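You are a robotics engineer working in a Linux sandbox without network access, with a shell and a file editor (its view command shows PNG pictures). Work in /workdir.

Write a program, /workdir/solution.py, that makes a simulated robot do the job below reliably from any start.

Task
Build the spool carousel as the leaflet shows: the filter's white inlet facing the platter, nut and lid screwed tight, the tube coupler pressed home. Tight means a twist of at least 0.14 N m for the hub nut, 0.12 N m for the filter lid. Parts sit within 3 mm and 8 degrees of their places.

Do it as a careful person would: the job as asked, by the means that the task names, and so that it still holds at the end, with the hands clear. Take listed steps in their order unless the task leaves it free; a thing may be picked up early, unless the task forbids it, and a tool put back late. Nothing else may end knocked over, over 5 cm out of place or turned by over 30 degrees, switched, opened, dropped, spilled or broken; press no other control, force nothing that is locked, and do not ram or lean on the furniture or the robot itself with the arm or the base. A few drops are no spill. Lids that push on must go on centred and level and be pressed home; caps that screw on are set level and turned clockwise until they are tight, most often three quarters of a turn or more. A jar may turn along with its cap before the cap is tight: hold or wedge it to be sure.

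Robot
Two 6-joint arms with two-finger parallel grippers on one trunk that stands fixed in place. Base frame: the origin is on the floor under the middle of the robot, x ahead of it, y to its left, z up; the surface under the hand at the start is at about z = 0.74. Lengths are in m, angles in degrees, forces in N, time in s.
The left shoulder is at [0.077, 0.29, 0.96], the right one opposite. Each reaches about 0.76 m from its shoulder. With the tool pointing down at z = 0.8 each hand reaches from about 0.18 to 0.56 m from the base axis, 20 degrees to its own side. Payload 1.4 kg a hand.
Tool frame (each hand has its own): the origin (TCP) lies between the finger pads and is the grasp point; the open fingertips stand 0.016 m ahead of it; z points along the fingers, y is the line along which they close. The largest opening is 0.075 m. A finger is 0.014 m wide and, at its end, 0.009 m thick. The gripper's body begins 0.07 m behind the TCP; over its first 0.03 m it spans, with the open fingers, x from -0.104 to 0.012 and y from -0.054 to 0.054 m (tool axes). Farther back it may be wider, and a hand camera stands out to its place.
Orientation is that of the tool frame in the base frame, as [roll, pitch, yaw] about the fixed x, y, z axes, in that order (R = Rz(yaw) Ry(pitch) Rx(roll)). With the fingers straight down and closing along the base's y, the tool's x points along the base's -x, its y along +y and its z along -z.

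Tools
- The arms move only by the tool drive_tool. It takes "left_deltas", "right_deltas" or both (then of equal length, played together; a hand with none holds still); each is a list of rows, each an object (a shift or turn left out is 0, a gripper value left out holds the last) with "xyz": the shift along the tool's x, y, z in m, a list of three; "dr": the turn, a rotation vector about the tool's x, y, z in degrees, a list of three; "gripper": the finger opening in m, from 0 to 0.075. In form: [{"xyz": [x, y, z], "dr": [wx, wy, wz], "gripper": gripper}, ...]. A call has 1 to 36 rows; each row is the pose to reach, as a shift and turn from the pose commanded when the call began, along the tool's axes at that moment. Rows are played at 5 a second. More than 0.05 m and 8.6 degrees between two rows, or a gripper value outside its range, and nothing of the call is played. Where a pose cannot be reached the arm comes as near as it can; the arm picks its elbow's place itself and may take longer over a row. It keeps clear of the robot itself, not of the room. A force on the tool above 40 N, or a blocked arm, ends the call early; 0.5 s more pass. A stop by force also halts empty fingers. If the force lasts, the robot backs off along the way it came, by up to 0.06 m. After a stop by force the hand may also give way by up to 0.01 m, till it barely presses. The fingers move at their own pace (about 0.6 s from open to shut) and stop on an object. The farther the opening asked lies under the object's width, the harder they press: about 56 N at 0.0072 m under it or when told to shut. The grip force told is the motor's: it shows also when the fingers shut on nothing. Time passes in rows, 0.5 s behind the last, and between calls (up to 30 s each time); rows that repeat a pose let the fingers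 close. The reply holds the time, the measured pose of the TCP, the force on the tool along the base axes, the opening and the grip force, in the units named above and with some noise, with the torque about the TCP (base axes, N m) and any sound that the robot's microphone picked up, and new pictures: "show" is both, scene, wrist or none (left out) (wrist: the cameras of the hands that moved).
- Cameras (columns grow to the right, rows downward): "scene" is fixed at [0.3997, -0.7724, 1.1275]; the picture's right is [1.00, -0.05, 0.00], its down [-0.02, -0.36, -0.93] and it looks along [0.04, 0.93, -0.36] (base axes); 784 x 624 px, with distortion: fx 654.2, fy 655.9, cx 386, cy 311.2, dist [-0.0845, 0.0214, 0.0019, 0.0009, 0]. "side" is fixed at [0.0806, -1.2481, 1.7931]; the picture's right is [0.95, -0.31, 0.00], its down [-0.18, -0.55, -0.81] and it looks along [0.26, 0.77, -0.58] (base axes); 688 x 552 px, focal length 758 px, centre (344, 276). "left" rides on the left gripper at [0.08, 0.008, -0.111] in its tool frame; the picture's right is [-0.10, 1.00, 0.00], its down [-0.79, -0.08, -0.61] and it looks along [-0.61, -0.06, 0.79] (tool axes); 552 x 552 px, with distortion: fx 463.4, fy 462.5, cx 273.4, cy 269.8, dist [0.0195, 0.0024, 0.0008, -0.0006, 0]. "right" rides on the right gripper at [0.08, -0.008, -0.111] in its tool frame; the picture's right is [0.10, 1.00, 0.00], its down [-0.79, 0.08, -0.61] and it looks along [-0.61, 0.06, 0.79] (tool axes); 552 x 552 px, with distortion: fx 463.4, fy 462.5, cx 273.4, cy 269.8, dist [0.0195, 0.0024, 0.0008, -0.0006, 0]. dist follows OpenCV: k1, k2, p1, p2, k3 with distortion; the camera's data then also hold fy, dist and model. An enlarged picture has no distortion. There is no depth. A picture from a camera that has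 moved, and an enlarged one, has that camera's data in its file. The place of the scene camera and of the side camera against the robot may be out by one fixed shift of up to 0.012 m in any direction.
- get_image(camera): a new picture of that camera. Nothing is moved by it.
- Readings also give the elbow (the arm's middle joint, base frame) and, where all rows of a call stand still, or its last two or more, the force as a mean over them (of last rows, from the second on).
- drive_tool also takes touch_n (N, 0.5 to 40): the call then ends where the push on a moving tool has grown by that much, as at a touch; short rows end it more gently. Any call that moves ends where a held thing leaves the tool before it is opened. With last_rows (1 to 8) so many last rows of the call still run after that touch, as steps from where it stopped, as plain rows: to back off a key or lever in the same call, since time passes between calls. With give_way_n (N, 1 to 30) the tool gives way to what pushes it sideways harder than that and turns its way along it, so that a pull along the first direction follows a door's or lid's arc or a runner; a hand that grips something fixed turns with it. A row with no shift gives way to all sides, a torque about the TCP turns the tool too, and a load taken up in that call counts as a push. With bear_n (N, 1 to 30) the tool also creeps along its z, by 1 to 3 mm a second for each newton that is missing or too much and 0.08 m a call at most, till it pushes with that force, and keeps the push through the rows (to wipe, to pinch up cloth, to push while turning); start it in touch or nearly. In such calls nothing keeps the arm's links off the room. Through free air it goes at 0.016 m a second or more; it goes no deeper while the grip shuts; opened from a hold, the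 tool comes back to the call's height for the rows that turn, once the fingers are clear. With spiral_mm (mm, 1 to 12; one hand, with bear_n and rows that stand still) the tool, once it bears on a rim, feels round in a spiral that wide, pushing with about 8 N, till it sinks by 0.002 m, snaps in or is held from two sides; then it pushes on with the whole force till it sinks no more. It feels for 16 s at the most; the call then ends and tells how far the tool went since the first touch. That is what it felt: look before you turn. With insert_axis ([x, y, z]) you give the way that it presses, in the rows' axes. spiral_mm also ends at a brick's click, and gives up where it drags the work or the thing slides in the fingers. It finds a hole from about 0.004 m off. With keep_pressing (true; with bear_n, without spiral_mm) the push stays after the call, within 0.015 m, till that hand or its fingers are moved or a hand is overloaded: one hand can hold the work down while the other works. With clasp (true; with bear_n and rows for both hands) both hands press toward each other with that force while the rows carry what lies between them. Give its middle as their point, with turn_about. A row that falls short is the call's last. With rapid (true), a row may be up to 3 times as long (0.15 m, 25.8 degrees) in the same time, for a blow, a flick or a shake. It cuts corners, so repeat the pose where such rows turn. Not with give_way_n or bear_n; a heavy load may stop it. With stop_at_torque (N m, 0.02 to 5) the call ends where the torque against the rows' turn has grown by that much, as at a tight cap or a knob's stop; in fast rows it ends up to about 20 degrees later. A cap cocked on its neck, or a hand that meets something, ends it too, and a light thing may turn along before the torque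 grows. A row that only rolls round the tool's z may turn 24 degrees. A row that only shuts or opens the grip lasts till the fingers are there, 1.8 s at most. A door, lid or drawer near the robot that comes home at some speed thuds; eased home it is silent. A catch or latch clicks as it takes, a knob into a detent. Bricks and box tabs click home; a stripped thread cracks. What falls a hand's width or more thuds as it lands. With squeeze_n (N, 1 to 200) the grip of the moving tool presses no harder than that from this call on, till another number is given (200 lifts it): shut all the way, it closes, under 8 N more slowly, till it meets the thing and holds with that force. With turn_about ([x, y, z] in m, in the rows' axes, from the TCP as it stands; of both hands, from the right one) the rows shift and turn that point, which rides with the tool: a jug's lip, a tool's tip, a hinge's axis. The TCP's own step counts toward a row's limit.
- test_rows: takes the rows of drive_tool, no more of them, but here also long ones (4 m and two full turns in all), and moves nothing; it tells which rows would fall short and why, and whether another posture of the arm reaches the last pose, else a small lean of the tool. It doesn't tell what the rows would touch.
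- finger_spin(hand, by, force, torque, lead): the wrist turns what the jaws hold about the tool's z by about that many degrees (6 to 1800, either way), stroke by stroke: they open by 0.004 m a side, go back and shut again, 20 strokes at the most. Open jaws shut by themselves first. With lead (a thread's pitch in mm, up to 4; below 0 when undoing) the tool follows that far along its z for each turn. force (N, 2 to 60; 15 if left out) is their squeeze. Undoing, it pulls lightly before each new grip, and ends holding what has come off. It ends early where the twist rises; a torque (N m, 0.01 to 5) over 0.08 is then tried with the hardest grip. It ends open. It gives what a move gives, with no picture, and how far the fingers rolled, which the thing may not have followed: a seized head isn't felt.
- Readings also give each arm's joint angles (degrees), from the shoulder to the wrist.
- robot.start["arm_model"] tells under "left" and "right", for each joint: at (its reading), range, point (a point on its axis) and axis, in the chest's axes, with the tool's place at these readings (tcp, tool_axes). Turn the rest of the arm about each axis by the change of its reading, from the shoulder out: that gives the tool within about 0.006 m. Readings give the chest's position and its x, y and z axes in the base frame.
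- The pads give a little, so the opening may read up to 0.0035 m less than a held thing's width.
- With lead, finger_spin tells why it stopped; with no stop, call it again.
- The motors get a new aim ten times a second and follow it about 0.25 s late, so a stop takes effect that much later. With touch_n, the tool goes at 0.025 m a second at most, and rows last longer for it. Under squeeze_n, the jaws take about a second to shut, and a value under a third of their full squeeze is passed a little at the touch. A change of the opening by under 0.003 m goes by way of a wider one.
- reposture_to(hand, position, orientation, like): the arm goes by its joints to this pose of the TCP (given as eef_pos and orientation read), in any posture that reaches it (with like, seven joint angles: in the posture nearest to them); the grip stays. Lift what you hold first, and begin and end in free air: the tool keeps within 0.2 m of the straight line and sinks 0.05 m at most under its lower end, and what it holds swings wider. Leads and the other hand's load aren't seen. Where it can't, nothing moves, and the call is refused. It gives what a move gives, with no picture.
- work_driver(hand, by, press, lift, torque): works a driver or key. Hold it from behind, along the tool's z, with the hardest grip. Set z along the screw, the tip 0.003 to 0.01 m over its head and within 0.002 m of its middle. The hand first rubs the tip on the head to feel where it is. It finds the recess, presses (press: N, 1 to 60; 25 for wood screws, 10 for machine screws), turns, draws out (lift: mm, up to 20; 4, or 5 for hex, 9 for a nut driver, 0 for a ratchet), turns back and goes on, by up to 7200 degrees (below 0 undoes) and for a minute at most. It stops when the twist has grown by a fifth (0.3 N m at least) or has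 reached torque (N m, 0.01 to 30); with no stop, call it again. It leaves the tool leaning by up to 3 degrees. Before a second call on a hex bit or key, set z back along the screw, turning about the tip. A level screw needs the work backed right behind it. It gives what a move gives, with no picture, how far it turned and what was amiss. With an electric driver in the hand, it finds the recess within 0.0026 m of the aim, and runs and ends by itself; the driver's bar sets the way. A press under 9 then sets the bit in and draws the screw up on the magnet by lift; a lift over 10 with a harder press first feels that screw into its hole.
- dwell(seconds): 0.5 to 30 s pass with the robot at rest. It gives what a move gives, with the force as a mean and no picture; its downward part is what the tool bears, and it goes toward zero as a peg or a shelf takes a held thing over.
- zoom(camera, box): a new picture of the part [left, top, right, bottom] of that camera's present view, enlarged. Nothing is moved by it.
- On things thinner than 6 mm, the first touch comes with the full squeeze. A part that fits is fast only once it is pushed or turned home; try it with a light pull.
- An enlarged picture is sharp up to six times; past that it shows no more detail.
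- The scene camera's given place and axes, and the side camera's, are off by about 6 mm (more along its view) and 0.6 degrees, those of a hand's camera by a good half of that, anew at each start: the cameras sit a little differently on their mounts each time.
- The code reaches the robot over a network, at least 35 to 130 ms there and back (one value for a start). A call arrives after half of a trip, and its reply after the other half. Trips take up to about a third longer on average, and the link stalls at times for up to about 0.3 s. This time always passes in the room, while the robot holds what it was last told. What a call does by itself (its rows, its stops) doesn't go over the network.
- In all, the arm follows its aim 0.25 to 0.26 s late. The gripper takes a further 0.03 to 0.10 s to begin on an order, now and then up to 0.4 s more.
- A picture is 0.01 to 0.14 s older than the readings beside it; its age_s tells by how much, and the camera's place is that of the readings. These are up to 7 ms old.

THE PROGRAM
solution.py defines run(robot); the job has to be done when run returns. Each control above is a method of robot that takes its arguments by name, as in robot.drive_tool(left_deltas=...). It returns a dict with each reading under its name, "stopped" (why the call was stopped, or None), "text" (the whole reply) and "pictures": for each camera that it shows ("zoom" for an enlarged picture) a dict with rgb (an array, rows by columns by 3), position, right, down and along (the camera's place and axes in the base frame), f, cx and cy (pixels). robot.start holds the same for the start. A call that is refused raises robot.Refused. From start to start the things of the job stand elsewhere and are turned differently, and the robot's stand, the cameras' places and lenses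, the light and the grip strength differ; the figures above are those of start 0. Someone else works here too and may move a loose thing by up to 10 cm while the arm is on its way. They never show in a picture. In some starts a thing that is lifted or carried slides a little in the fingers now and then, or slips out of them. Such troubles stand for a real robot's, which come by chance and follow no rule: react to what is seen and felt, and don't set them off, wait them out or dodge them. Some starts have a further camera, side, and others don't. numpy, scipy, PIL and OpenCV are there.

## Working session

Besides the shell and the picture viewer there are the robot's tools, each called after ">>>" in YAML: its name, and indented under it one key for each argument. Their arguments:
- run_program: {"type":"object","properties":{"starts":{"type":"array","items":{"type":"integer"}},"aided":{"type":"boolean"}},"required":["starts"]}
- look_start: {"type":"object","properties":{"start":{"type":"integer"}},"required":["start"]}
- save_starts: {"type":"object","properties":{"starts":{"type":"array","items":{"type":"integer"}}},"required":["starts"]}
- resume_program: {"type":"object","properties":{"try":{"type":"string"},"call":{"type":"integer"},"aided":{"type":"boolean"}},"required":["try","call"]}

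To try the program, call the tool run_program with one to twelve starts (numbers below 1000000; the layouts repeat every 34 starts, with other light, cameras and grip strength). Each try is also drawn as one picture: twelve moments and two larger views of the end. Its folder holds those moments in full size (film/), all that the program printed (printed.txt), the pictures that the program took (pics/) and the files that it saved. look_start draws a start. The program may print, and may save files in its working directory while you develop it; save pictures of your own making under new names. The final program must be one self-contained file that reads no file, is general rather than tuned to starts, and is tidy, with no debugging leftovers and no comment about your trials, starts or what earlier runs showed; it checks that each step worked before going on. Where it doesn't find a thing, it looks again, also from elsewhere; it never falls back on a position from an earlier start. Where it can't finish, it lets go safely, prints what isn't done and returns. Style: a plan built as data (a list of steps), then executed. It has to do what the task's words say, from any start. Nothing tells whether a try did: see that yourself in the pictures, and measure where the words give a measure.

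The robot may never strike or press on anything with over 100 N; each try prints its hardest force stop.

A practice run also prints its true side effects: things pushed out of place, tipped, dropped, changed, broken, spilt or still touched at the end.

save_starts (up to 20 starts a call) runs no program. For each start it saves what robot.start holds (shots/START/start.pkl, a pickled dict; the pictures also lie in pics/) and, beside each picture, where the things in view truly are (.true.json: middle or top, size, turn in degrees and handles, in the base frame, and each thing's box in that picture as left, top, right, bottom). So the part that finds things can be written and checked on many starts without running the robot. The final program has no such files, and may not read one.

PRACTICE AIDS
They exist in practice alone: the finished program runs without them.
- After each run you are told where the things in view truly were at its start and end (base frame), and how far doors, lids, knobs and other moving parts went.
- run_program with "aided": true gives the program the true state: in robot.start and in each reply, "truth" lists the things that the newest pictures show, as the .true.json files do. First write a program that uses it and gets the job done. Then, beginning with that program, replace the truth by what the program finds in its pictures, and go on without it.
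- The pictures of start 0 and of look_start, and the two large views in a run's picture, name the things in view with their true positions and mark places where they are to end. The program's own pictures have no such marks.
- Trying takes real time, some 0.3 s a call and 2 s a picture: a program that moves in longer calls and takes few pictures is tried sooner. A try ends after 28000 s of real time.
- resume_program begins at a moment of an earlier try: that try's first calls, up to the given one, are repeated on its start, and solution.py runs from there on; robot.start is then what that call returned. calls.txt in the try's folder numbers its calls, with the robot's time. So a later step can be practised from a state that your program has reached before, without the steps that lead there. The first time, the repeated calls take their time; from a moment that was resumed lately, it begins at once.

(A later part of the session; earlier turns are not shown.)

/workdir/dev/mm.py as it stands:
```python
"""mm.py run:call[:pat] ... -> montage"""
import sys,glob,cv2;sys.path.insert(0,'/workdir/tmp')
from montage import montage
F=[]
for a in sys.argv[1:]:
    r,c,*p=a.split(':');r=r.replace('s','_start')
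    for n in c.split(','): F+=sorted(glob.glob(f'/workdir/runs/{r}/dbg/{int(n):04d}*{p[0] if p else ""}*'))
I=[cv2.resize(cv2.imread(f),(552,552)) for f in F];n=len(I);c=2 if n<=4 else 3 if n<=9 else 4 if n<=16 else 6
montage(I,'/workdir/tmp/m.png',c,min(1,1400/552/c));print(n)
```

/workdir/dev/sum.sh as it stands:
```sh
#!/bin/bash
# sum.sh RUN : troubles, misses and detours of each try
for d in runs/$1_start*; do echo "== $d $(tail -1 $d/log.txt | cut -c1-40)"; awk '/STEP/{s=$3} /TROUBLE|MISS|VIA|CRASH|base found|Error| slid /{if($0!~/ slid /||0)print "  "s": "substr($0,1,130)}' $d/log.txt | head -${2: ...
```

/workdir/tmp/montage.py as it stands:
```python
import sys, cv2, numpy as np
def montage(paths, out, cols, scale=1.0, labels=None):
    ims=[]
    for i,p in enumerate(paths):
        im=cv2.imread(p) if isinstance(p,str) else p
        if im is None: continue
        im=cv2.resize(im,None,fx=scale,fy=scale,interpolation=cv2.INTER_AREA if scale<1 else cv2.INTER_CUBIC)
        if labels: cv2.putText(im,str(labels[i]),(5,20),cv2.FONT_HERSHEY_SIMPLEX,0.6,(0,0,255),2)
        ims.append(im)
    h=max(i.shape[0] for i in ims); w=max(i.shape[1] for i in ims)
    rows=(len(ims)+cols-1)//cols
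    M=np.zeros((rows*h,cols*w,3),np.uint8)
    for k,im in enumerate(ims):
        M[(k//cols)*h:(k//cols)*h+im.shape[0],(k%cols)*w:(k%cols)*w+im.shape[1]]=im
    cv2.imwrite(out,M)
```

>>> run_program:
  starts: [75,43,44,45,46,47,49,50]

```text
start 75: the program ran to its end; ended at 1314 s after 696 calls; force stops 0; side effects: none; picture: runs/034_start75/film.png
truly, at the start (base frame, m): carousel base middle [0.311, 0.026, 0.773], turned -83.0 degrees; ball cage middle [0.297, 0.376, 0.749], turned -113.0 degrees; steel ball middle [0.586, 0.131, 0.749], turned -24.0 degrees; steel ball middle [0.574, -0.046, 0.749], turned -71.0 degrees; steel ball middle [0.571, 0.071, 0.749], turned 22.0 degrees; steel ball middle [0.357, -0.225, 0.749], turned -150.0 degrees; steel ball middle [0.433, -0.231, 0.749], turned 146.0 degrees; steel ball middle [0.424, -0.019, 0.749], turned -170.0 degrees; spool platter middle [0.486, 0.322, 0.753], turned 48.0 degrees; ball bearing middle [0.516, 0.155, 0.759], turned -90.0 degrees; hub adapter middle [0.244, -0.136, 0.751], turned -87.0 degrees; brass washer middle [0.516, 0.1, 0.757], turned -90.0 degrees; filter post middle [0.516, 0.04, 0.786], turned -90.0 degrees; filter housing middle [0.433, -0.285, 0.759], turned 140.0 degrees; felt wiper middle [0.356, 0.26, 0.75], turned 179.0 degrees; hub nut middle [0.333, -0.143, 0.746], turned 178.0 degrees
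truly, at the end (base frame, m): carousel base middle [0.311, 0.026, 0.773], turned -83.0 degrees; ball cage middle [0.306, 0.06, 0.755], turned -172.0 degrees; steel ball middle [0.265, 0.054, 0.755], turned -136.0 degrees; steel ball middle [0.281, 0.093, 0.755], turned 10.0 degrees; steel ball middle [0.291, 0.021, 0.755], turned -138.0 degrees; steel ball middle [0.332, 0.028, 0.755], turned -177.0 degrees; steel ball middle [0.322, 0.098, 0.755], turned 180.0 degrees; steel ball middle [0.348, 0.066, 0.755], turned -156.0 degrees; spool platter middle [0.306, 0.06, 0.778], turned 1.0 degrees; ball bearing middle [0.306, 0.06, 0.787], turned -112.0 degrees; hub adapter middle [0.306, 0.06, 0.78], turned 36.0 degrees; brass washer middle [0.306, 0.06, 0.792], turned 164.0 degrees; filter post middle [0.322, -0.059, 0.786], turned -173.0 degrees; filter housing middle [0.321, -0.055, 0.831], turned -83.0 degrees; felt wiper middle [0.322, -0.059, 0.839], turned -98.0 degrees; hub nut middle [0.306, 0.06, 0.8], turned -103.0 degrees
The carousel is built.

start 43: the program ran to its end; ended at 1153 s after 647 calls; force stops 0; side effects: none; picture: runs/034_start43/film.png
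truly, at the start (base frame, m): carousel base middle [0.327, -0.017, 0.773], turned -91.0 degrees; ball cage middle [0.283, 0.216, 0.749], turned -96.0 degrees; steel ball middle [0.221, -0.126, 0.749], turned 101.0 degrees; steel ball middle [0.309, -0.284, 0.749], turned -62.0 degrees; steel ball middle [0.57, 0.158, 0.749], turned -70.0 degrees; steel ball middle [0.584, -0.099, 0.749], turned 77.0 degrees; steel ball middle [0.214, -0.058, 0.749], turned -24.0 degrees; steel ball middle [0.413, -0.297, 0.749], turned -37.0 degrees; spool platter middle [0.469, 0.276, 0.753], turned -79.0 degrees; ball bearing middle [0.516, 0.105, 0.759], turned -90.0 degrees; hub adapter middle [0.305, -0.215, 0.751], turned -87.0 degrees; brass washer middle [0.516, 0.05, 0.757], turned -90.0 degrees; filter post middle [0.516, -0.01, 0.786], turned -90.0 degrees; filter housing middle [0.388, -0.2, 0.759], turned 82.0 degrees; felt wiper middle [0.447, -0.2, 0.749], turned 31.0 degrees; hub nut middle [0.228, -0.252, 0.746], turned 34.0 degrees
truly, at the end (base frame, m): carousel base middle [0.327, -0.017, 0.773], turned -91.0 degrees; ball cage middle [0.327, 0.016, 0.755], turned -142.0 degrees; steel ball middle [0.321, 0.057, 0.755], turned 122.0 degrees; steel ball middle [0.366, 0.0, 0.755], turned -46.0 degrees; steel ball middle [0.295, -0.01, 0.755], turned -152.0 degrees; steel ball middle [0.333, -0.025, 0.755], turned 32.0 degrees; steel ball middle [0.289, 0.031, 0.755], turned 131.0 degrees; steel ball middle [0.36, 0.042, 0.755], turned 11.0 degrees; spool platter middle [0.328, 0.017, 0.778], turned -127.0 degrees; ball bearing middle [0.328, 0.017, 0.787], turned 172.0 degrees; hub adapter middle [0.327, 0.017, 0.78], turned -50.0 degrees; brass washer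 middle [0.327, 0.017, 0.792], turned -168.0 degrees; filter post middle [0.325, -0.103, 0.786], turned 88.0 degrees; filter housing middle [0.325, -0.099, 0.831], turned -92.0 degrees; felt wiper middle [0.325, -0.103, 0.839], turned 56.0 degrees; hub nut middle [0.328, 0.017, 0.8], turned 111.0 degrees
The carousel is built.

start 44: the program ran to its end; ended at 1148 s after 610 calls; force stops 0; side effects: none; picture: runs/034_start44/film.png
truly, at the start (base frame, m): carousel base middle [0.315, 0.081, 0.773], turned -90.0 degrees; ball cage middle [0.297, 0.373, 0.749], turned 137.0 degrees; steel ball middle [0.564, 0.096, 0.749], turned -91.0 degrees; steel ball middle [0.207, 0.124, 0.749], turned 139.0 degrees; steel ball middle [0.317, -0.084, 0.749], turned -128.0 degrees; steel ball middle [0.533, -0.12, 0.749], turned 139.0 degrees; steel ball middle [0.365, -0.253, 0.749], turned 76.0 degrees; steel ball middle [0.37, 0.22, 0.749], turned 126.0 degrees; spool platter middle [0.462, 0.341, 0.753], turned -90.0 degrees; ball bearing middle [0.516, 0.205, 0.759], turned -90.0 degrees; hub adapter middle [0.317, -0.165, 0.751], turned -6.0 degrees; brass washer middle [0.516, 0.15, 0.757], turned -90.0 degrees; filter post middle [0.516, 0.09, 0.786], turned -90.0 degrees; filter housing middle [0.234, -0.168, 0.759], turned -175.0 degrees; felt wiper middle [0.379, -0.202, 0.749], turned 112.0 degrees; hub nut middle [0.242, -0.102, 0.746], turned -27.0 degrees
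truly, at the end (base frame, m): carousel base middle [0.315, 0.081, 0.773], turned -90.0 degrees; ball cage middle [0.315, 0.115, 0.755], turned 81.0 degrees; steel ball middle [0.307, 0.074, 0.755], turned 118.0 degrees; steel ball middle [0.353, 0.13, 0.755], turned -95.0 degrees; steel ball middle [0.275, 0.1, 0.755], turned 136.0 degrees; steel ball middle [0.282, 0.141, 0.755], turned 158.0 degrees; steel ball middle [0.347, 0.089, 0.755], turned 110.0 degrees; spool platter middle [0.315, 0.115, 0.778], turned -137.0 degrees; ball bearing middle [0.315, 0.115, 0.787], turned -176.0 degrees; hub adapter middle [0.315, 0.116, 0.78], turned -78.0 degrees; brass washer middle [0.315, 0.115, 0.792], turned -166.0 degrees; filter post middle [0.315, -0.004, 0.786], turned -180.0 degrees; filter housing middle [0.315, -0.001, 0.831], turned -88.0 degrees; felt wiper middle [0.315, -0.004, 0.839], turned 147.0 degrees; hub nut middle [0.315, 0.115, 0.8], turned -53.0 degrees; filter lid middle [0.315, -0.004, 0.851], turned 134.0 degrees
The carousel is built.

start 45: the program ran to its end; ended at 1280 s after 685 calls; force stops 0; side effects: none; picture: runs/034_start45/film.png
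truly, at the start (base frame, m): carousel base middle [0.306, -0.024, 0.773], turned -177.0 degrees; ball cage middle [0.295, 0.269, 0.749], turned -153.0 degrees; steel ball middle [0.486, -0.18, 0.749], turned 59.0 degrees; steel ball middle [0.3, -0.137, 0.749], turned -64.0 degrees; steel ball middle [0.263, 0.114, 0.749], turned 82.0 degrees; steel ball middle [0.445, 0.18, 0.749], turned -64.0 degrees; steel ball middle [0.394, 0.157, 0.749], turned 108.0 degrees; steel ball middle [0.377, -0.141, 0.749], turned -156.0 degrees; spool platter middle [0.502, 0.306, 0.753], turned -154.0 degrees; ball bearing middle [0.564, 0.123, 0.759], turned -92.0 degrees; hub adapter middle [0.234, -0.182, 0.751], turned 1.0 degrees; brass washer middle [0.562, 0.068, 0.757], turned -92.0 degrees; filter post middle [0.561, 0.008, 0.786], turned -92.0 degrees; filter housing middle [0.506, -0.286, 0.759], turned 123.0 degrees; felt wiper middle [0.388, -0.235, 0.749], turned 106.0 degrees; hub nut middle [0.429, -0.186, 0.746], turned -148.0 degrees
truly, at the end (base frame, m): carousel base middle [0.306, -0.024, 0.773], turned -177.0 degrees; ball cage middle [0.34, -0.022, 0.755], turned -176.0 degrees; steel ball middle [0.363, -0.057, 0.755], turned 18.0 degrees; steel ball middle [0.382, -0.02, 0.755], turned -69.0 degrees; steel ball middle [0.359, 0.016, 0.755], turned 146.0 degrees; steel ball middle [0.32, -0.059, 0.755], turned -134.0 degrees; steel ball middle [0.298, -0.024, 0.755], turned 18.0 degrees; steel ball middle [0.317, 0.013, 0.755], turned -101.0 degrees; spool platter middle [0.34, -0.021, 0.778], turned 169.0 degrees; ball bearing middle [0.34, -0.022, 0.787], turned 51.0 degrees; hub adapter middle [0.34, -0.021, 0.78], turned -75.0 degrees; brass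 washer middle [0.34, -0.021, 0.792], turned 50.0 degrees; filter post middle [0.22, -0.029, 0.786], turned -88.0 degrees; filter housing middle [0.224, -0.029, 0.831], turned -179.0 degrees; felt wiper middle [0.221, -0.029, 0.839], turned 165.0 degrees; hub nut middle [0.34, -0.022, 0.8], turned -68.0 degrees
The carousel is built.

start 46: the program ran to its end; ended at 1187 s after 608 calls; force stops 0; side effects: none; picture: runs/034_start46/film.png
truly, at the start (base frame, m): carousel base middle [0.288, 0.008, 0.773], turned -89.0 degrees; ball cage middle [0.315, 0.263, 0.749], turned -106.0 degrees; steel ball middle [0.382, -0.178, 0.749], turned -45.0 degrees; steel ball middle [0.37, -0.131, 0.749], turned 20.0 degrees; steel ball middle [0.416, -0.063, 0.749], turned -108.0 degrees; steel ball middle [0.507, 0.16, 0.749], turned -106.0 degrees; steel ball middle [0.529, -0.132, 0.755], turned -124.0 degrees; steel ball middle [0.271, -0.188, 0.749], turned 127.0 degrees; spool platter middle [0.495, 0.331, 0.753], turned -90.0 degrees; ball bearing middle [0.524, 0.104, 0.759], turned -89.0 degrees; hub adapter middle [0.274, -0.253, 0.751], turned -20.0 degrees; brass washer middle [0.525, 0.049, 0.757], turned -89.0 degrees; filter post middle [0.526, -0.011, 0.786], turned -89.0 degrees; filter housing middle [0.458, -0.214, 0.759], turned -4.0 degrees; felt wiper middle [0.42, -0.302, 0.749], turned -105.0 degrees; hub nut middle [0.245, -0.39, 0.746], turned -168.0 degrees
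truly, at the end (base frame, m): carousel base middle [0.288, 0.008, 0.773], turned -89.0 degrees; ball cage middle [0.288, 0.042, 0.755], turned -151.0 degrees; steel ball middle [0.326, 0.062, 0.755], turned -11.0 degrees; steel ball middle [0.325, 0.021, 0.755], turned 6.0 degrees; steel ball middle [0.252, 0.064, 0.755], turned -47.0 degrees; steel ball middle [0.251, 0.022, 0.755], turned -175.0 degrees; steel ball middle [0.287, -0.001, 0.755], turned 172.0 degrees; steel ball middle [0.288, 0.084, 0.755], turned -178.0 degrees; spool platter middle [0.288, 0.042, 0.778], turned -141.0 degrees; ball bearing middle [0.288, 0.042, 0.787], turned 156.0 degrees; hub adapter middle [0.288, 0.042, 0.78], turned -6.0 degrees; brass washer middle [0.288, 0.042, 0.792], turned 102.0 degrees; filter post middle [0.289, -0.078, 0.786], turned 1.0 degrees; filter housing middle [0.289, -0.074, 0.831], turned -89.0 degrees; felt wiper middle [0.289, -0.078, 0.839], turned -65.0 degrees; hub nut middle [0.288, 0.042, 0.8], turned -132.0 degrees
The carousel is built.

start 47: the program ran to its end; ended at 1398 s after 741 calls; force stops 0; side effects: none; picture: runs/034_start47/film.png
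truly, at the start (base frame, m): carousel base middle [0.364, 0.084, 0.773], turned 83.0 degrees; ball cage middle [0.337, 0.404, 0.749], turned 60.0 degrees; steel ball middle [0.393, 0.238, 0.749], turned -15.0 degrees; steel ball middle [0.514, 0.205, 0.755], turned 176.0 degrees; steel ball middle [0.568, -0.234, 0.749], turned 15.0 degrees; steel ball middle [0.591, -0.1, 0.749], turned -110.0 degrees; steel ball middle [0.514, 0.113, 0.755], turned 31.0 degrees; steel ball middle [0.363, -0.187, 0.749], turned -16.0 degrees; spool platter middle [0.495, 0.396, 0.753], turned -4.0 degrees; ball bearing middle [0.566, 0.205, 0.759], turned -90.0 degrees; hub adapter middle [0.333, -0.094, 0.751], turned -101.0 degrees; brass washer middle [0.566, 0.15, 0.757], turned -90.0 degrees; filter post middle [0.566, 0.09, 0.786], turned -90.0 degrees; filter housing middle [0.403, -0.115, 0.759], turned 51.0 degrees; felt wiper middle [0.276, -0.092, 0.749], turned 93.0 degrees; hub nut middle [0.431, -0.058, 0.746], turned -94.0 degrees
truly, at the end (base frame, m): carousel base middle [0.364, 0.084, 0.773], turned 83.0 degrees; ball cage middle [0.36, 0.05, 0.755], turned 1.0 degrees; steel ball middle [0.381, 0.014, 0.755], turned -37.0 degrees; steel ball middle [0.401, 0.051, 0.755], turned 88.0 degrees; steel ball middle [0.317, 0.05, 0.755], turned 161.0 degrees; steel ball middle [0.339, 0.014, 0.755], turned 165.0 degrees; steel ball middle [0.381, 0.087, 0.755], turned -8.0 degrees; steel ball middle [0.339, 0.086, 0.755], turned 68.0 degrees; spool platter middle [0.36, 0.05, 0.778], turned -39.0 degrees; ball bearing middle [0.36, 0.05, 0.787], turned -8.0 degrees; hub adapter middle [0.36, 0.051, 0.78], turned -115.0 degrees; filter post middle [0.375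, 0.169, 0.786], turned 82.0 degrees; filter housing middle [0.374, 0.165, 0.831], turned 81.0 degrees; felt wiper middle [0.374, 0.169, 0.839], turned 111.0 degrees; hub nut middle [0.36, 0.05, 0.8], turned -37.0 degrees; filter lid middle [0.374, 0.169, 0.851], turned -99.0 degrees
The carousel is built.

start 49: the program ran to its end; ended at 1492 s after 813 calls; force stops 0; side effects: none; picture: runs/034_start49/film.png
truly, at the start (base frame, m): carousel base middle [0.421, 0.088, 0.773], turned -91.0 degrees; ball cage middle [0.372, 0.402, 0.749], turned 96.0 degrees; steel ball middle [0.674, 0.081, 0.749], turned 39.0 degrees; steel ball middle [0.56, 0.254, 0.749], turned -130.0 degrees; steel ball middle [0.319, 0.265, 0.749], turned -11.0 degrees; steel ball middle [0.478, -0.129, 0.749], turned -147.0 degrees; steel ball middle [0.6, -0.023, 0.755], turned 44.0 degrees; steel ball middle [0.313, 0.063, 0.749], turned -42.0 degrees; spool platter middle [0.541, 0.407, 0.753], turned 141.0 degrees; ball bearing middle [0.599, 0.189, 0.759], turned -91.0 degrees; hub adapter middle [0.387, -0.084, 0.751], turned -18.0 degrees; brass washer middle [0.597, 0.134, 0.757], turned -91.0 degrees; filter post middle [0.596, 0.074, 0.786], turned -91.0 degrees; filter housing middle [0.36, -0.257, 0.759], turned -114.0 degrees; felt wiper middle [0.585, -0.172, 0.749], turned -56.0 degrees; hub nut middle [0.31, -0.073, 0.746], turned -129.0 degrees
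truly, at the end (base frame, m): carousel base middle [0.421, 0.088, 0.773], turned -91.0 degrees; ball cage middle [0.422, 0.122, 0.755], turned 49.0 degrees; steel ball middle [0.437, 0.082, 0.755], turned 77.0 degrees; steel ball middle [0.409, 0.162, 0.755], turned -58.0 degrees; steel ball middle [0.463, 0.113, 0.755], turned -31.0 degrees; steel ball middle [0.382, 0.13, 0.755], turned 126.0 degrees; steel ball middle [0.395, 0.09, 0.755], turned -1.0 degrees; steel ball middle [0.45, 0.154, 0.755], turned 19.0 degrees; spool platter middle [0.422, 0.122, 0.778], turned 94.0 degrees; ball bearing middle [0.422, 0.122, 0.787], turned -118.0 degrees; hub adapter middle [0.422, 0.122, 0.78], turned 107.0 degrees; brass washer middle [0.422, 0.122, 0.792], turned -148.0 degrees; filter post middle [0.419, 0.002, 0.786], turned -92.0 degrees; filter housing middle [0.42, 0.006, 0.831], turned -93.0 degrees; felt wiper middle [0.42, 0.002, 0.839], turned -40.0 degrees; hub nut middle [0.422, 0.122, 0.8], turned -44.0 degrees
The carousel is built.

start 50: the program ran to its end; ended at 1185 s after 641 calls; force stops 0; side effects: none; picture: runs/034_start50/film.png
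truly, at the start (base frame, m): carousel base middle [0.291, 0.091, 0.773], turned 99.0 degrees; ball cage middle [0.284, 0.399, 0.749], turned 141.0 degrees; steel ball middle [0.387, 0.449, 0.749], turned 49.0 degrees; steel ball middle [0.409, -0.001, 0.749], turned -37.0 degrees; steel ball middle [0.241, -0.137, 0.749], turned 89.0 degrees; steel ball middle [0.585, 0.057, 0.749], turned -13.0 degrees; steel ball middle [0.239, -0.066, 0.749], turned -85.0 degrees; steel ball middle [0.318, -0.129, 0.749], turned -91.0 degrees; spool platter middle [0.516, 0.324, 0.753], turned -171.0 degrees; ball bearing middle [0.516, 0.205, 0.759], turned -90.0 degrees; hub adapter middle [0.381, -0.105, 0.751], turned -178.0 degrees; brass washer middle [0.516, 0.15, 0.757], turned -90.0 degrees; filter post middle [0.516, 0.09, 0.786], turned -90.0 degrees; filter housing middle [0.257, -0.262, 0.759], turned -17.0 degrees; felt wiper middle [0.414, 0.094, 0.75], turned 82.0 degrees; hub nut middle [0.494, -0.189, 0.746], turned -165.0 degrees
truly, at the end (base frame, m): carousel base middle [0.291, 0.091, 0.773], turned 99.0 degrees; ball cage middle [0.297, 0.058, 0.755], turned 68.0 degrees; steel ball middle [0.324, 0.025, 0.755], turned -6.0 degrees; steel ball middle [0.313, 0.097, 0.755], turned 33.0 degrees; steel ball middle [0.27, 0.09, 0.755], turned 117.0 degrees; steel ball middle [0.282, 0.019, 0.755], turned -78.0 degrees; steel ball middle [0.338, 0.065, 0.755], turned -46.0 degrees; steel ball middle [0.255, 0.052, 0.755], turned -131.0 degrees; spool platter middle [0.297, 0.057, 0.778], turned 139.0 degrees; ball bearing middle [0.297, 0.057, 0.787], turned -122.0 degrees; hub adapter middle [0.297, 0.057, 0.78], turned -144.0 degrees; brass washer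 middle [0.296, 0.058, 0.792], turned 141.0 degrees; filter post middle [0.278, 0.176, 0.786], turned -171.0 degrees; filter housing middle [0.279, 0.172, 0.831], turned 99.0 degrees; felt wiper middle [0.278, 0.176, 0.839], turned -178.0 degrees; hub nut middle [0.297, 0.058, 0.8], turned -83.0 degrees
The carousel is built.
```

```bash
cd /workdir; dev/sum.sh 034 30
```

```text
== runs/034_start43 [647] END real 2256
  bearing: [256]   MISS
  bearing: [264]   MISS
  washer: [288]   MISS
  nut: [310] TROUBLE the nut was not where it had been seen
== runs/034_start44 [610] END real 2180
  post: [449]   MISS
== runs/034_start45 [685] END real 2329
  bearing: [280]   MISS
  post: [491] post left 4.01 at 555 15 820 yaw -4 pitch 30 VIA [0.34 0.22]
== runs/034_start46 [608] END real 2281
  bearing: [252]   MISS
== runs/034_start47 [741] END real 2470
  cage: [56]   MISS
  adapter: [251] TROUBLE the adapter was not where it had been seen
  nut: [348]   MISS
  nut: [360]   MISS
  coupler: [699] coupler right 4.32 at 292 -299 766 yaw 16 pitch -5 VIA [ 0.38 -0.1 ]
== runs/034_start49 [813] END real 2599
  ball: [181] post left 8.98 at 578 75 821 yaw -5 pitch 30 VIA [0.38 0.3 ]
  ball: [197] TROUBLE the fingers did not get hold of the post
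  ball: [201] ball left 6.39 at 654 87 758 yaw -26 pitch 35 VIA [0.38 0.26]
  ball: [206] TROUBLE the ball was not where it had been seen
  ball: [221] TROUBLE the ball was not where it had been seen
  ball: [286] TROUBLE the ball was not where it had been seen
  ball: [303] ball left 6.65 at 658 88 758 yaw -47 pitch 40 VIA [0.38 0.26]
  bearing: [385] TROUBLE the fingers did not get hold of the bearing
  washer: [428]   MISS
  post: [639]   MISS
== runs/034_start50 [641] END real 2248
  housing: [468] TROUBLE there is no room to take the housing
  housing: [472] housing right 2.45 at 260 -261 772 yaw 13 pitch -10 VIA [ 0.28 -0.1 ]
== runs/034_start75 [696] END real 2371
  ball: [144] TROUBLE the ball does not sit in the fingers as it should
  adapter: [256] TROUBLE the adapter was not where it had been seen
  bearing: [290] TROUBLE the fingers did not get hold of the bearing
  bearing: [313]   MISS
```

View /workdir/runs/034_start47/film.png

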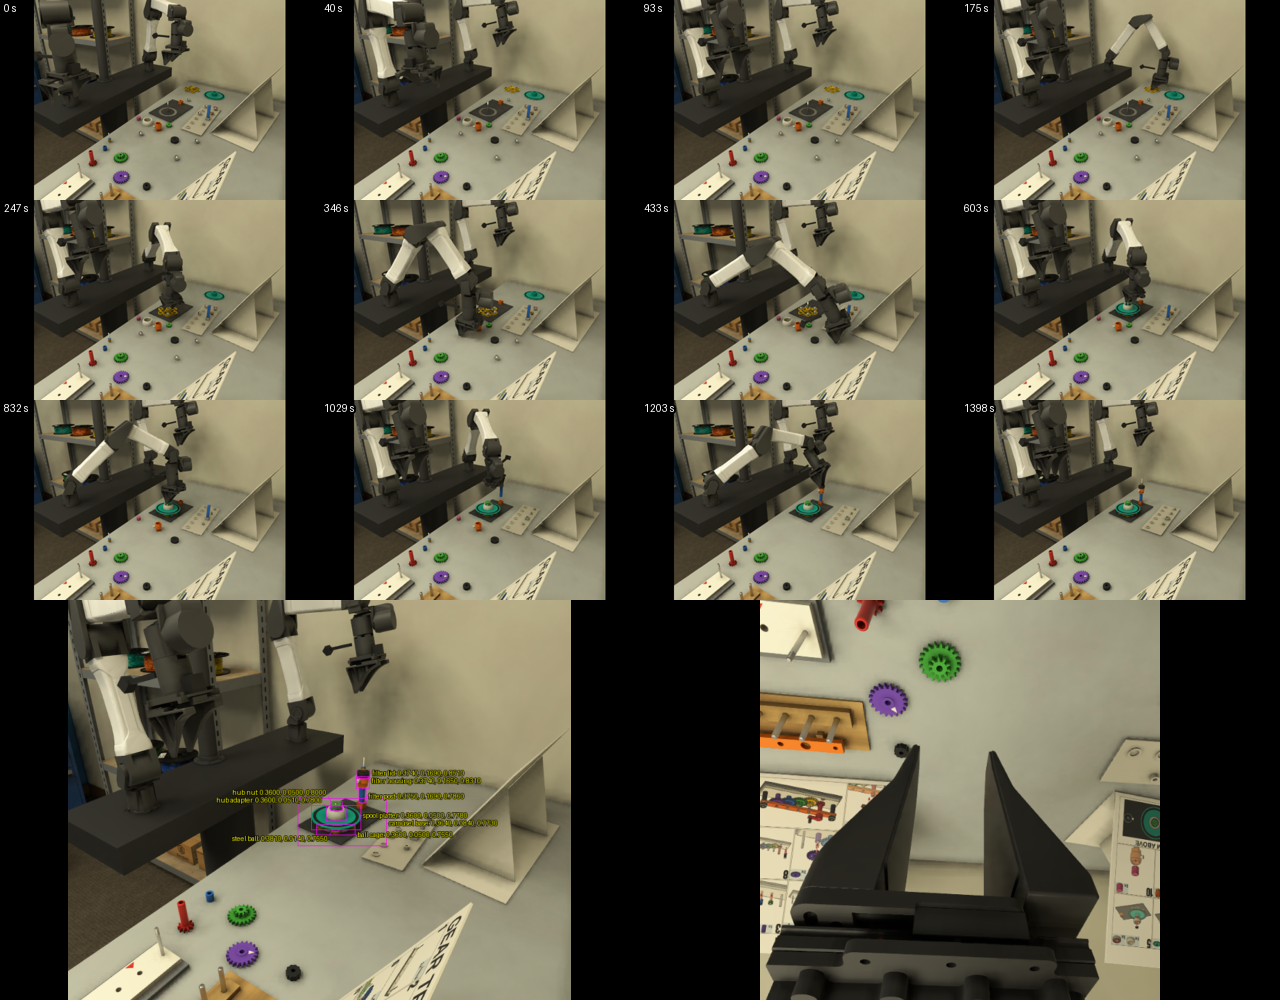

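```bash
cd /workdir; sed -n '/^\[13[0-9]\] STEP/,/^\[16[0-9]\] STEP/p' runs/034_start75/log.txt | cut -c1-140 | head -50; echo; awk '/^\[28[0-9]\]|^\[29[0-9]\]/' runs/034_start75/log.txt | cut -c1-140; echo ======; awk '/^\[(17[5-9]|1[89][0-9]|2[0-3][0-9]|28[0-9]|29[0-9]|30[0-9]|37[5-9]|38[0-9]|39[0-5])\]/' runs/034_start49/log.txt | cut -c1-140
```

```text
[134] STEP ball t 300.4
[134] ball right 3.61 at 559 -48 759 yaw 30 pitch 30 
[136]   measure ball 0.41 1.00 40 (-1.1 2.7 -0.1 | -0.0 0.0 0.2)
[136]   grasp 3.58 at 553 -45 759 yaw 30 pitch 30
[139]   measure ball 0.36 1.00 40 (0.8 -2.1 -0.2 | -0.0 0.0 0.0)
[139]   grasp 3.58 at 554 -47 759 yaw 30 pitch 30
[140]   down [-0.43 -0.41 -0.12] q3 66
[141]   shut 17.4 20.3 [ 0.28  0.21 -0.13]
[142]   put 1.39 at 270 95 835 yaw -261 pitch -0
[144]   held 0.27 28 (-1.3 0.4 -0.4 | -0.0 -0.0 -0.0)
[144]   slid 0.43 28 (2.0 0.8 -2.6 | -0.2 6.5 0.6)
[144] TROUBLE the ball does not sit in the fingers as it should
[145]   put 0.13 at 478 -161 782 yaw 20 pitch 10
[147]   held 0.35 28 (0.1 -0.1 0.2 | 0.0 0.0 0.0)
[147]   slid 0.38 28 (-0.4 -0.3 0.7 | 0.0 -0.0 0.0)
[154]   base 0.94 162 (0.6 -0.9 0.1 | -0.0 -0.2 -0.1) z -0.3
[155]   measure cage 0.74 0.98 739 (0.3 0.2 -0.1 | 0.0 0.1 0.0)
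[156]   measure ball 0.74 1.00 38 (-0.4 1.2 0.0 | -0.1 -0.1 -0.0)
[156] STEP ball t 346.3
[156] ball right 2.61 at 480 -160 760 yaw 20 pitch 5 
[160]   measure ball 0.85 1.00 40 (1.1 2.5 -0.3 | 0.0 0.0 6.0)
[160]   grasp 2.65 at 485 -158 760 yaw 16 pitch 5
[163]   measure ball 0.77 1.00 40 (0.3 -0.7 -0.4 | -0.0 0.0 -3.0)
[163]   grasp 2.65 at 486 -158 760 yaw 13 pitch 5
[168]   down [3.23 0.8  1.92] q3 65
[169]   down [-0.36 -0.46 -1.68] q3 66
[170]   shut 17.3 20.9 [-0.61 -0.72 -1.88]
[171]   put 2.62 at 271 94 833 yaw -262 pitch -0
[173]   held 0.45 28 (0.2 0.9 0.1 | -0.1 0.0 0.7)
[173]   slid 0.58 31 (1.5 1.3 -2.1 | -0.3 0.9 2.1)
[173]   base 0.90 137 (-0.4 0.0 -0.8 | 0.1 0.1 0.1) z -1.1
[173]   close 0.90 249 (-0.0 0.0 0.1 | 0.0 0.0 0.0)
[174]   measure cage 0.76 0.99 608 (-0.4 -0.1 0.1 | -0.0 -0.1 -0.0)
[175]   settled [-0.21  0.38  8.74]
[177]   held 0.73 30 (0.4 -0.2 0.2 | 0.0 -0.1 -0.5)
[177]   slid 0.89 28 (-1.6 -0.3 2.6 | -0.0 -0.3 -1.0)
[177]   base 0.81 113 (0.2 -0.3 -0.1 | -0.2 0.0 -0.1) z -1.2
[177]   close 0.81 138 (-0.1 0.1 0.0 | 0.0 -0.0 -0.1)
[178]   measure cage 0.74 0.99 603 (0.2 -0.2 0.0 | 0.0 0.0 0.1)
[178]   before [ 0.03 -0.76 11.5 ] q3 64
[179]   sunk to 4: [1.09 0.92 5.69] [-2.1 -7.   1. ] 
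[181]   base 0.80 125 (-0.3 0.6 0.6 | 0.1 0.1 0.1) z -0.6
[182]   measure cage 0.75 0.99 634 (-0.6 0.2 0.1 | 0.0 -0.0 -0.0)
[183]   measure ball 0.57 1.00 40 (1.2 -0.2 -0.0 | -0.5 0.3 0.0)
[183] STEP ball t 390.3
[183] ball left 4.10 at 573 130 759 yaw 0 pitch 25 
[187]   measure ball 0.95 1.00 40 (2.0 3.5 -0.5 | -0.0 0.0 -6.3)
[187]   grasp 4.11 at 572 133 759 yaw 4 pitch 25
[190]   measure ball 0.95 1.00 40 (-0.5 0.9 -0.6 | 0.0 0.0 1.8)
[190]   grasp 4.12 at 572 134 758 yaw 5 pitch 25

[282]   measure bearing 0.96 0.98 135 (0.2 0.3 -0.3 | 0.1 -0.2 0.5)
[282]   grasp 4.27 at 507 157 774 yaw 38 pitch 0
[285]   measure bearing 0.96 0.98 134 (-0.7 -0.0 -0.4 | 0.1 -0.1 1.0)
[285]   grasp 4.26 at 507 157 774 yaw 39 pitch 0
[290]   down [ 4.38 -1.09  5.29] q3 60
[290] TROUBLE the fingers did not get hold of the bearing
[292] STEP bearing t 593.3
[292] bearing left 4.26 at 506 157 774 yaw -21 pitch 5 
[294]   measure bearing 0.96 0.98 134 (0.3 0.0 -0.5 | -0.1 -0.0 1.8)
[294]   grasp 4.27 at 506 158 774 yaw -20 pitch 5
[297]   measure bearing 0.90 0.98 134 (0.1 0.4 -0.3 | -0.1 -0.0 -0.8)
[297]   grasp 4.26 at 506 158 773 yaw -21 pitch 5
======
[175]   sunk to 4: [-0.31  0.47  3.17] [-0.2  0.1  1.2] 
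[177]   base 0.86 242 (0.3 -0.8 1.3 | -0.0 -0.0 -0.1) z 0.8
[178]   measure cage 0.80 0.97 622 (-0.1 -0.2 -0.0 | 0.0 0.1 -0.3)
[179]   measure ball 0.89 1.00 37 (0.5 1.3 0.0 | 0.4 -0.4 4.5)
[179] STEP ball t 348.7
[181]   measure ball 0.89 0.93 40 (0.4 4.1 -0.3 | -0.0 -0.0 -0.2)
[181] post left 8.98 at 578 75 821 yaw -5 pitch 30 VIA [0.38 0.3 ]
[183]   measure post 0.49 0.91 64 (-11.7 1.2 -0.2 | 0.0 -0.1 -7.5)
[183]   measure post 0.59 0.99 77 (0.4 -0.2 -0.0 | 0.2 0.0 96.1)
[183]   measure post 0.56 0.99 74 (83.6 -19.9 0.1 | -122.2 18.7 123.4)
[183]   grasp 1.33 at 567 77 821 yaw -12 pitch 25
[186]   measure post 0.48 0.71 81 (-1.8 3.0 0.8 | -0.1 0.1 0.4)
[186]   measure post 0.57 0.93 91 (14.0 -1.1 0.2 | 0.0 -0.0 10.5)
[186]   measure post 0.45 0.99 96 (114.4 -35.6 0.3 | -120.2 32.7 124.3)
[186]   grasp 1.30 at 566 80 822 yaw -12 pitch 25
[192]   down [ 2.29 -0.01  4.14] q3 59
[193]   shut 11.0 23.0 [ 4.06 -1.06  6.92]
[195]   down [0.35 0.42 1.32] q3 59
[196]   shut 0.0 0.1 [ 1.09 -0.    2.89]
[197] TROUBLE the fingers did not get hold of the post
[199] STEP ball t 385.9
[201]   measure ball 0.80 0.99 40 (-0.4 4.3 -0.3 | -0.0 -0.0 4.3)
[201] ball left 6.39 at 654 87 758 yaw -26 pitch 35 VIA [0.38 0.26]
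[203]   measure ball 0.14 0.30 40 (13.4 2.9 -0.0 | 0.0 0.0 0.0)
[206] found ball 0.74 [591.69 106.44 746.  ] 
[206] TROUBLE the ball was not where it had been seen
[208] STEP ball t 410.1
[208] ball left 5.72 at 591 109 766 yaw -260 pitch -15 
[210]   measure ball 0.08 0.19 40 (-3.4 -9.9 0.0 | -0.0 0.0 -0.0)
[221] found ball 0.42 [186.43 105.15 740.  ] 
[221] TROUBLE the ball was not where it had been seen
[223] STEP ball t 454.1
[223] ball left 6.44 at 189 105 760 yaw -10 pitch -15 
[225]   measure ball 0.03 0.00 9 (0.1 -0.1 0.0 | 0.0 0.0 0.0)
[286] TROUBLE the ball was not where it had been seen
[288] STEP ball t 613.7
[301] found ball 0.84 [662.48  77.48 740.  ] 
[303]   measure ball 0.87 1.00 40 (-0.6 5.0 -0.1 | -0.0 -0.0 2.6)
[303] ball left 6.65 at 658 88 758 yaw -47 pitch 40 VIA [0.38 0.26]
[305]   measure ball 0.62 1.00 29 (-1.4 6.3 -0.1 | 0.0 -0.0 8.9)
[305]   grasp 7.24 at 661 88 758 yaw -51 pitch 40
[308]   measure ball 0.34 1.00 40 (5.1 -1.2 -0.1 | 0.0 0.0 0.0)
[308]   grasp 5.73 at 664 86 757 yaw -41 pitch 45
[376]   base 0.84 224 (0.2 -0.0 0.7 | -0.1 -0.1 0.1) z 0.3
[377]   measure adapter 0.98 0.99 184 (0.2 -0.0 -0.3 | -0.0 -0.1 -1.1)
[377] STEP bearing t 769.1
[377] bearing left 4.60 at 587 193 776 yaw -266 pitch -20 
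[379]   measure bearing 0.93 0.98 138 (0.0 0.3 -0.3 | 0.1 -0.0 -0.4)
[379]   grasp 4.53 at 589 194 775 yaw -263 pitch -20
[382]   measure bearing 0.94 0.98 137 (-0.4 0.4 -0.4 | 0.1 0.0 1.1)
[382]   grasp 4.52 at 588 194 775 yaw -262 pitch -20
[383]   down [0.35 0.12 1.59] q3 53
[384]   shut 0.0 38.8 [ 2.79 -0.35  6.41]
[385] TROUBLE the fingers did not get hold of the bearing
[387] STEP bearing t 786.8
[387] bearing left 5.22 at 586 191 775 yaw -12 pitch 15 
[389]   measure bearing 0.83 0.98 136 (-0.0 0.1 0.1 | -0.0 0.1 0.6)
[389]   measure bearing 0.83 0.98 133 (-0.3 0.2 0.5 | -0.1 0.2 11.1)
[389]   measure bearing 0.36 0.85 103 (9.4 -2.1 -9.3 | -0.1 0.0 11.5)
[389]   grasp 5.56 at 587 188 775 yaw -11 pitch 15
[392]   measure bearing 0.82 0.98 136 (-0.2 -0.1 -0.1 | 0.0 0.1 0.4)
[392]   measure bearing 0.77 0.98 135 (-0.4 -0.0 0.3 | -0.1 -0.1 7.7)
[392]   measure bearing 0.37 0.81 102 (8.8 -3.6 -9.4 | -0.2 -0.2 5.5)
[392]   grasp 5.64 at 587 188 775 yaw -11 pitch 15
```

```bash
cd /workdir; export OMP_NUM_THREADS=1; python3 dev/mm.py 034s75:136,139,144,147:ball 034s49:183,186:post 034s49:203,210,308:ball 034s49:382:bearing
```

```text
12
```

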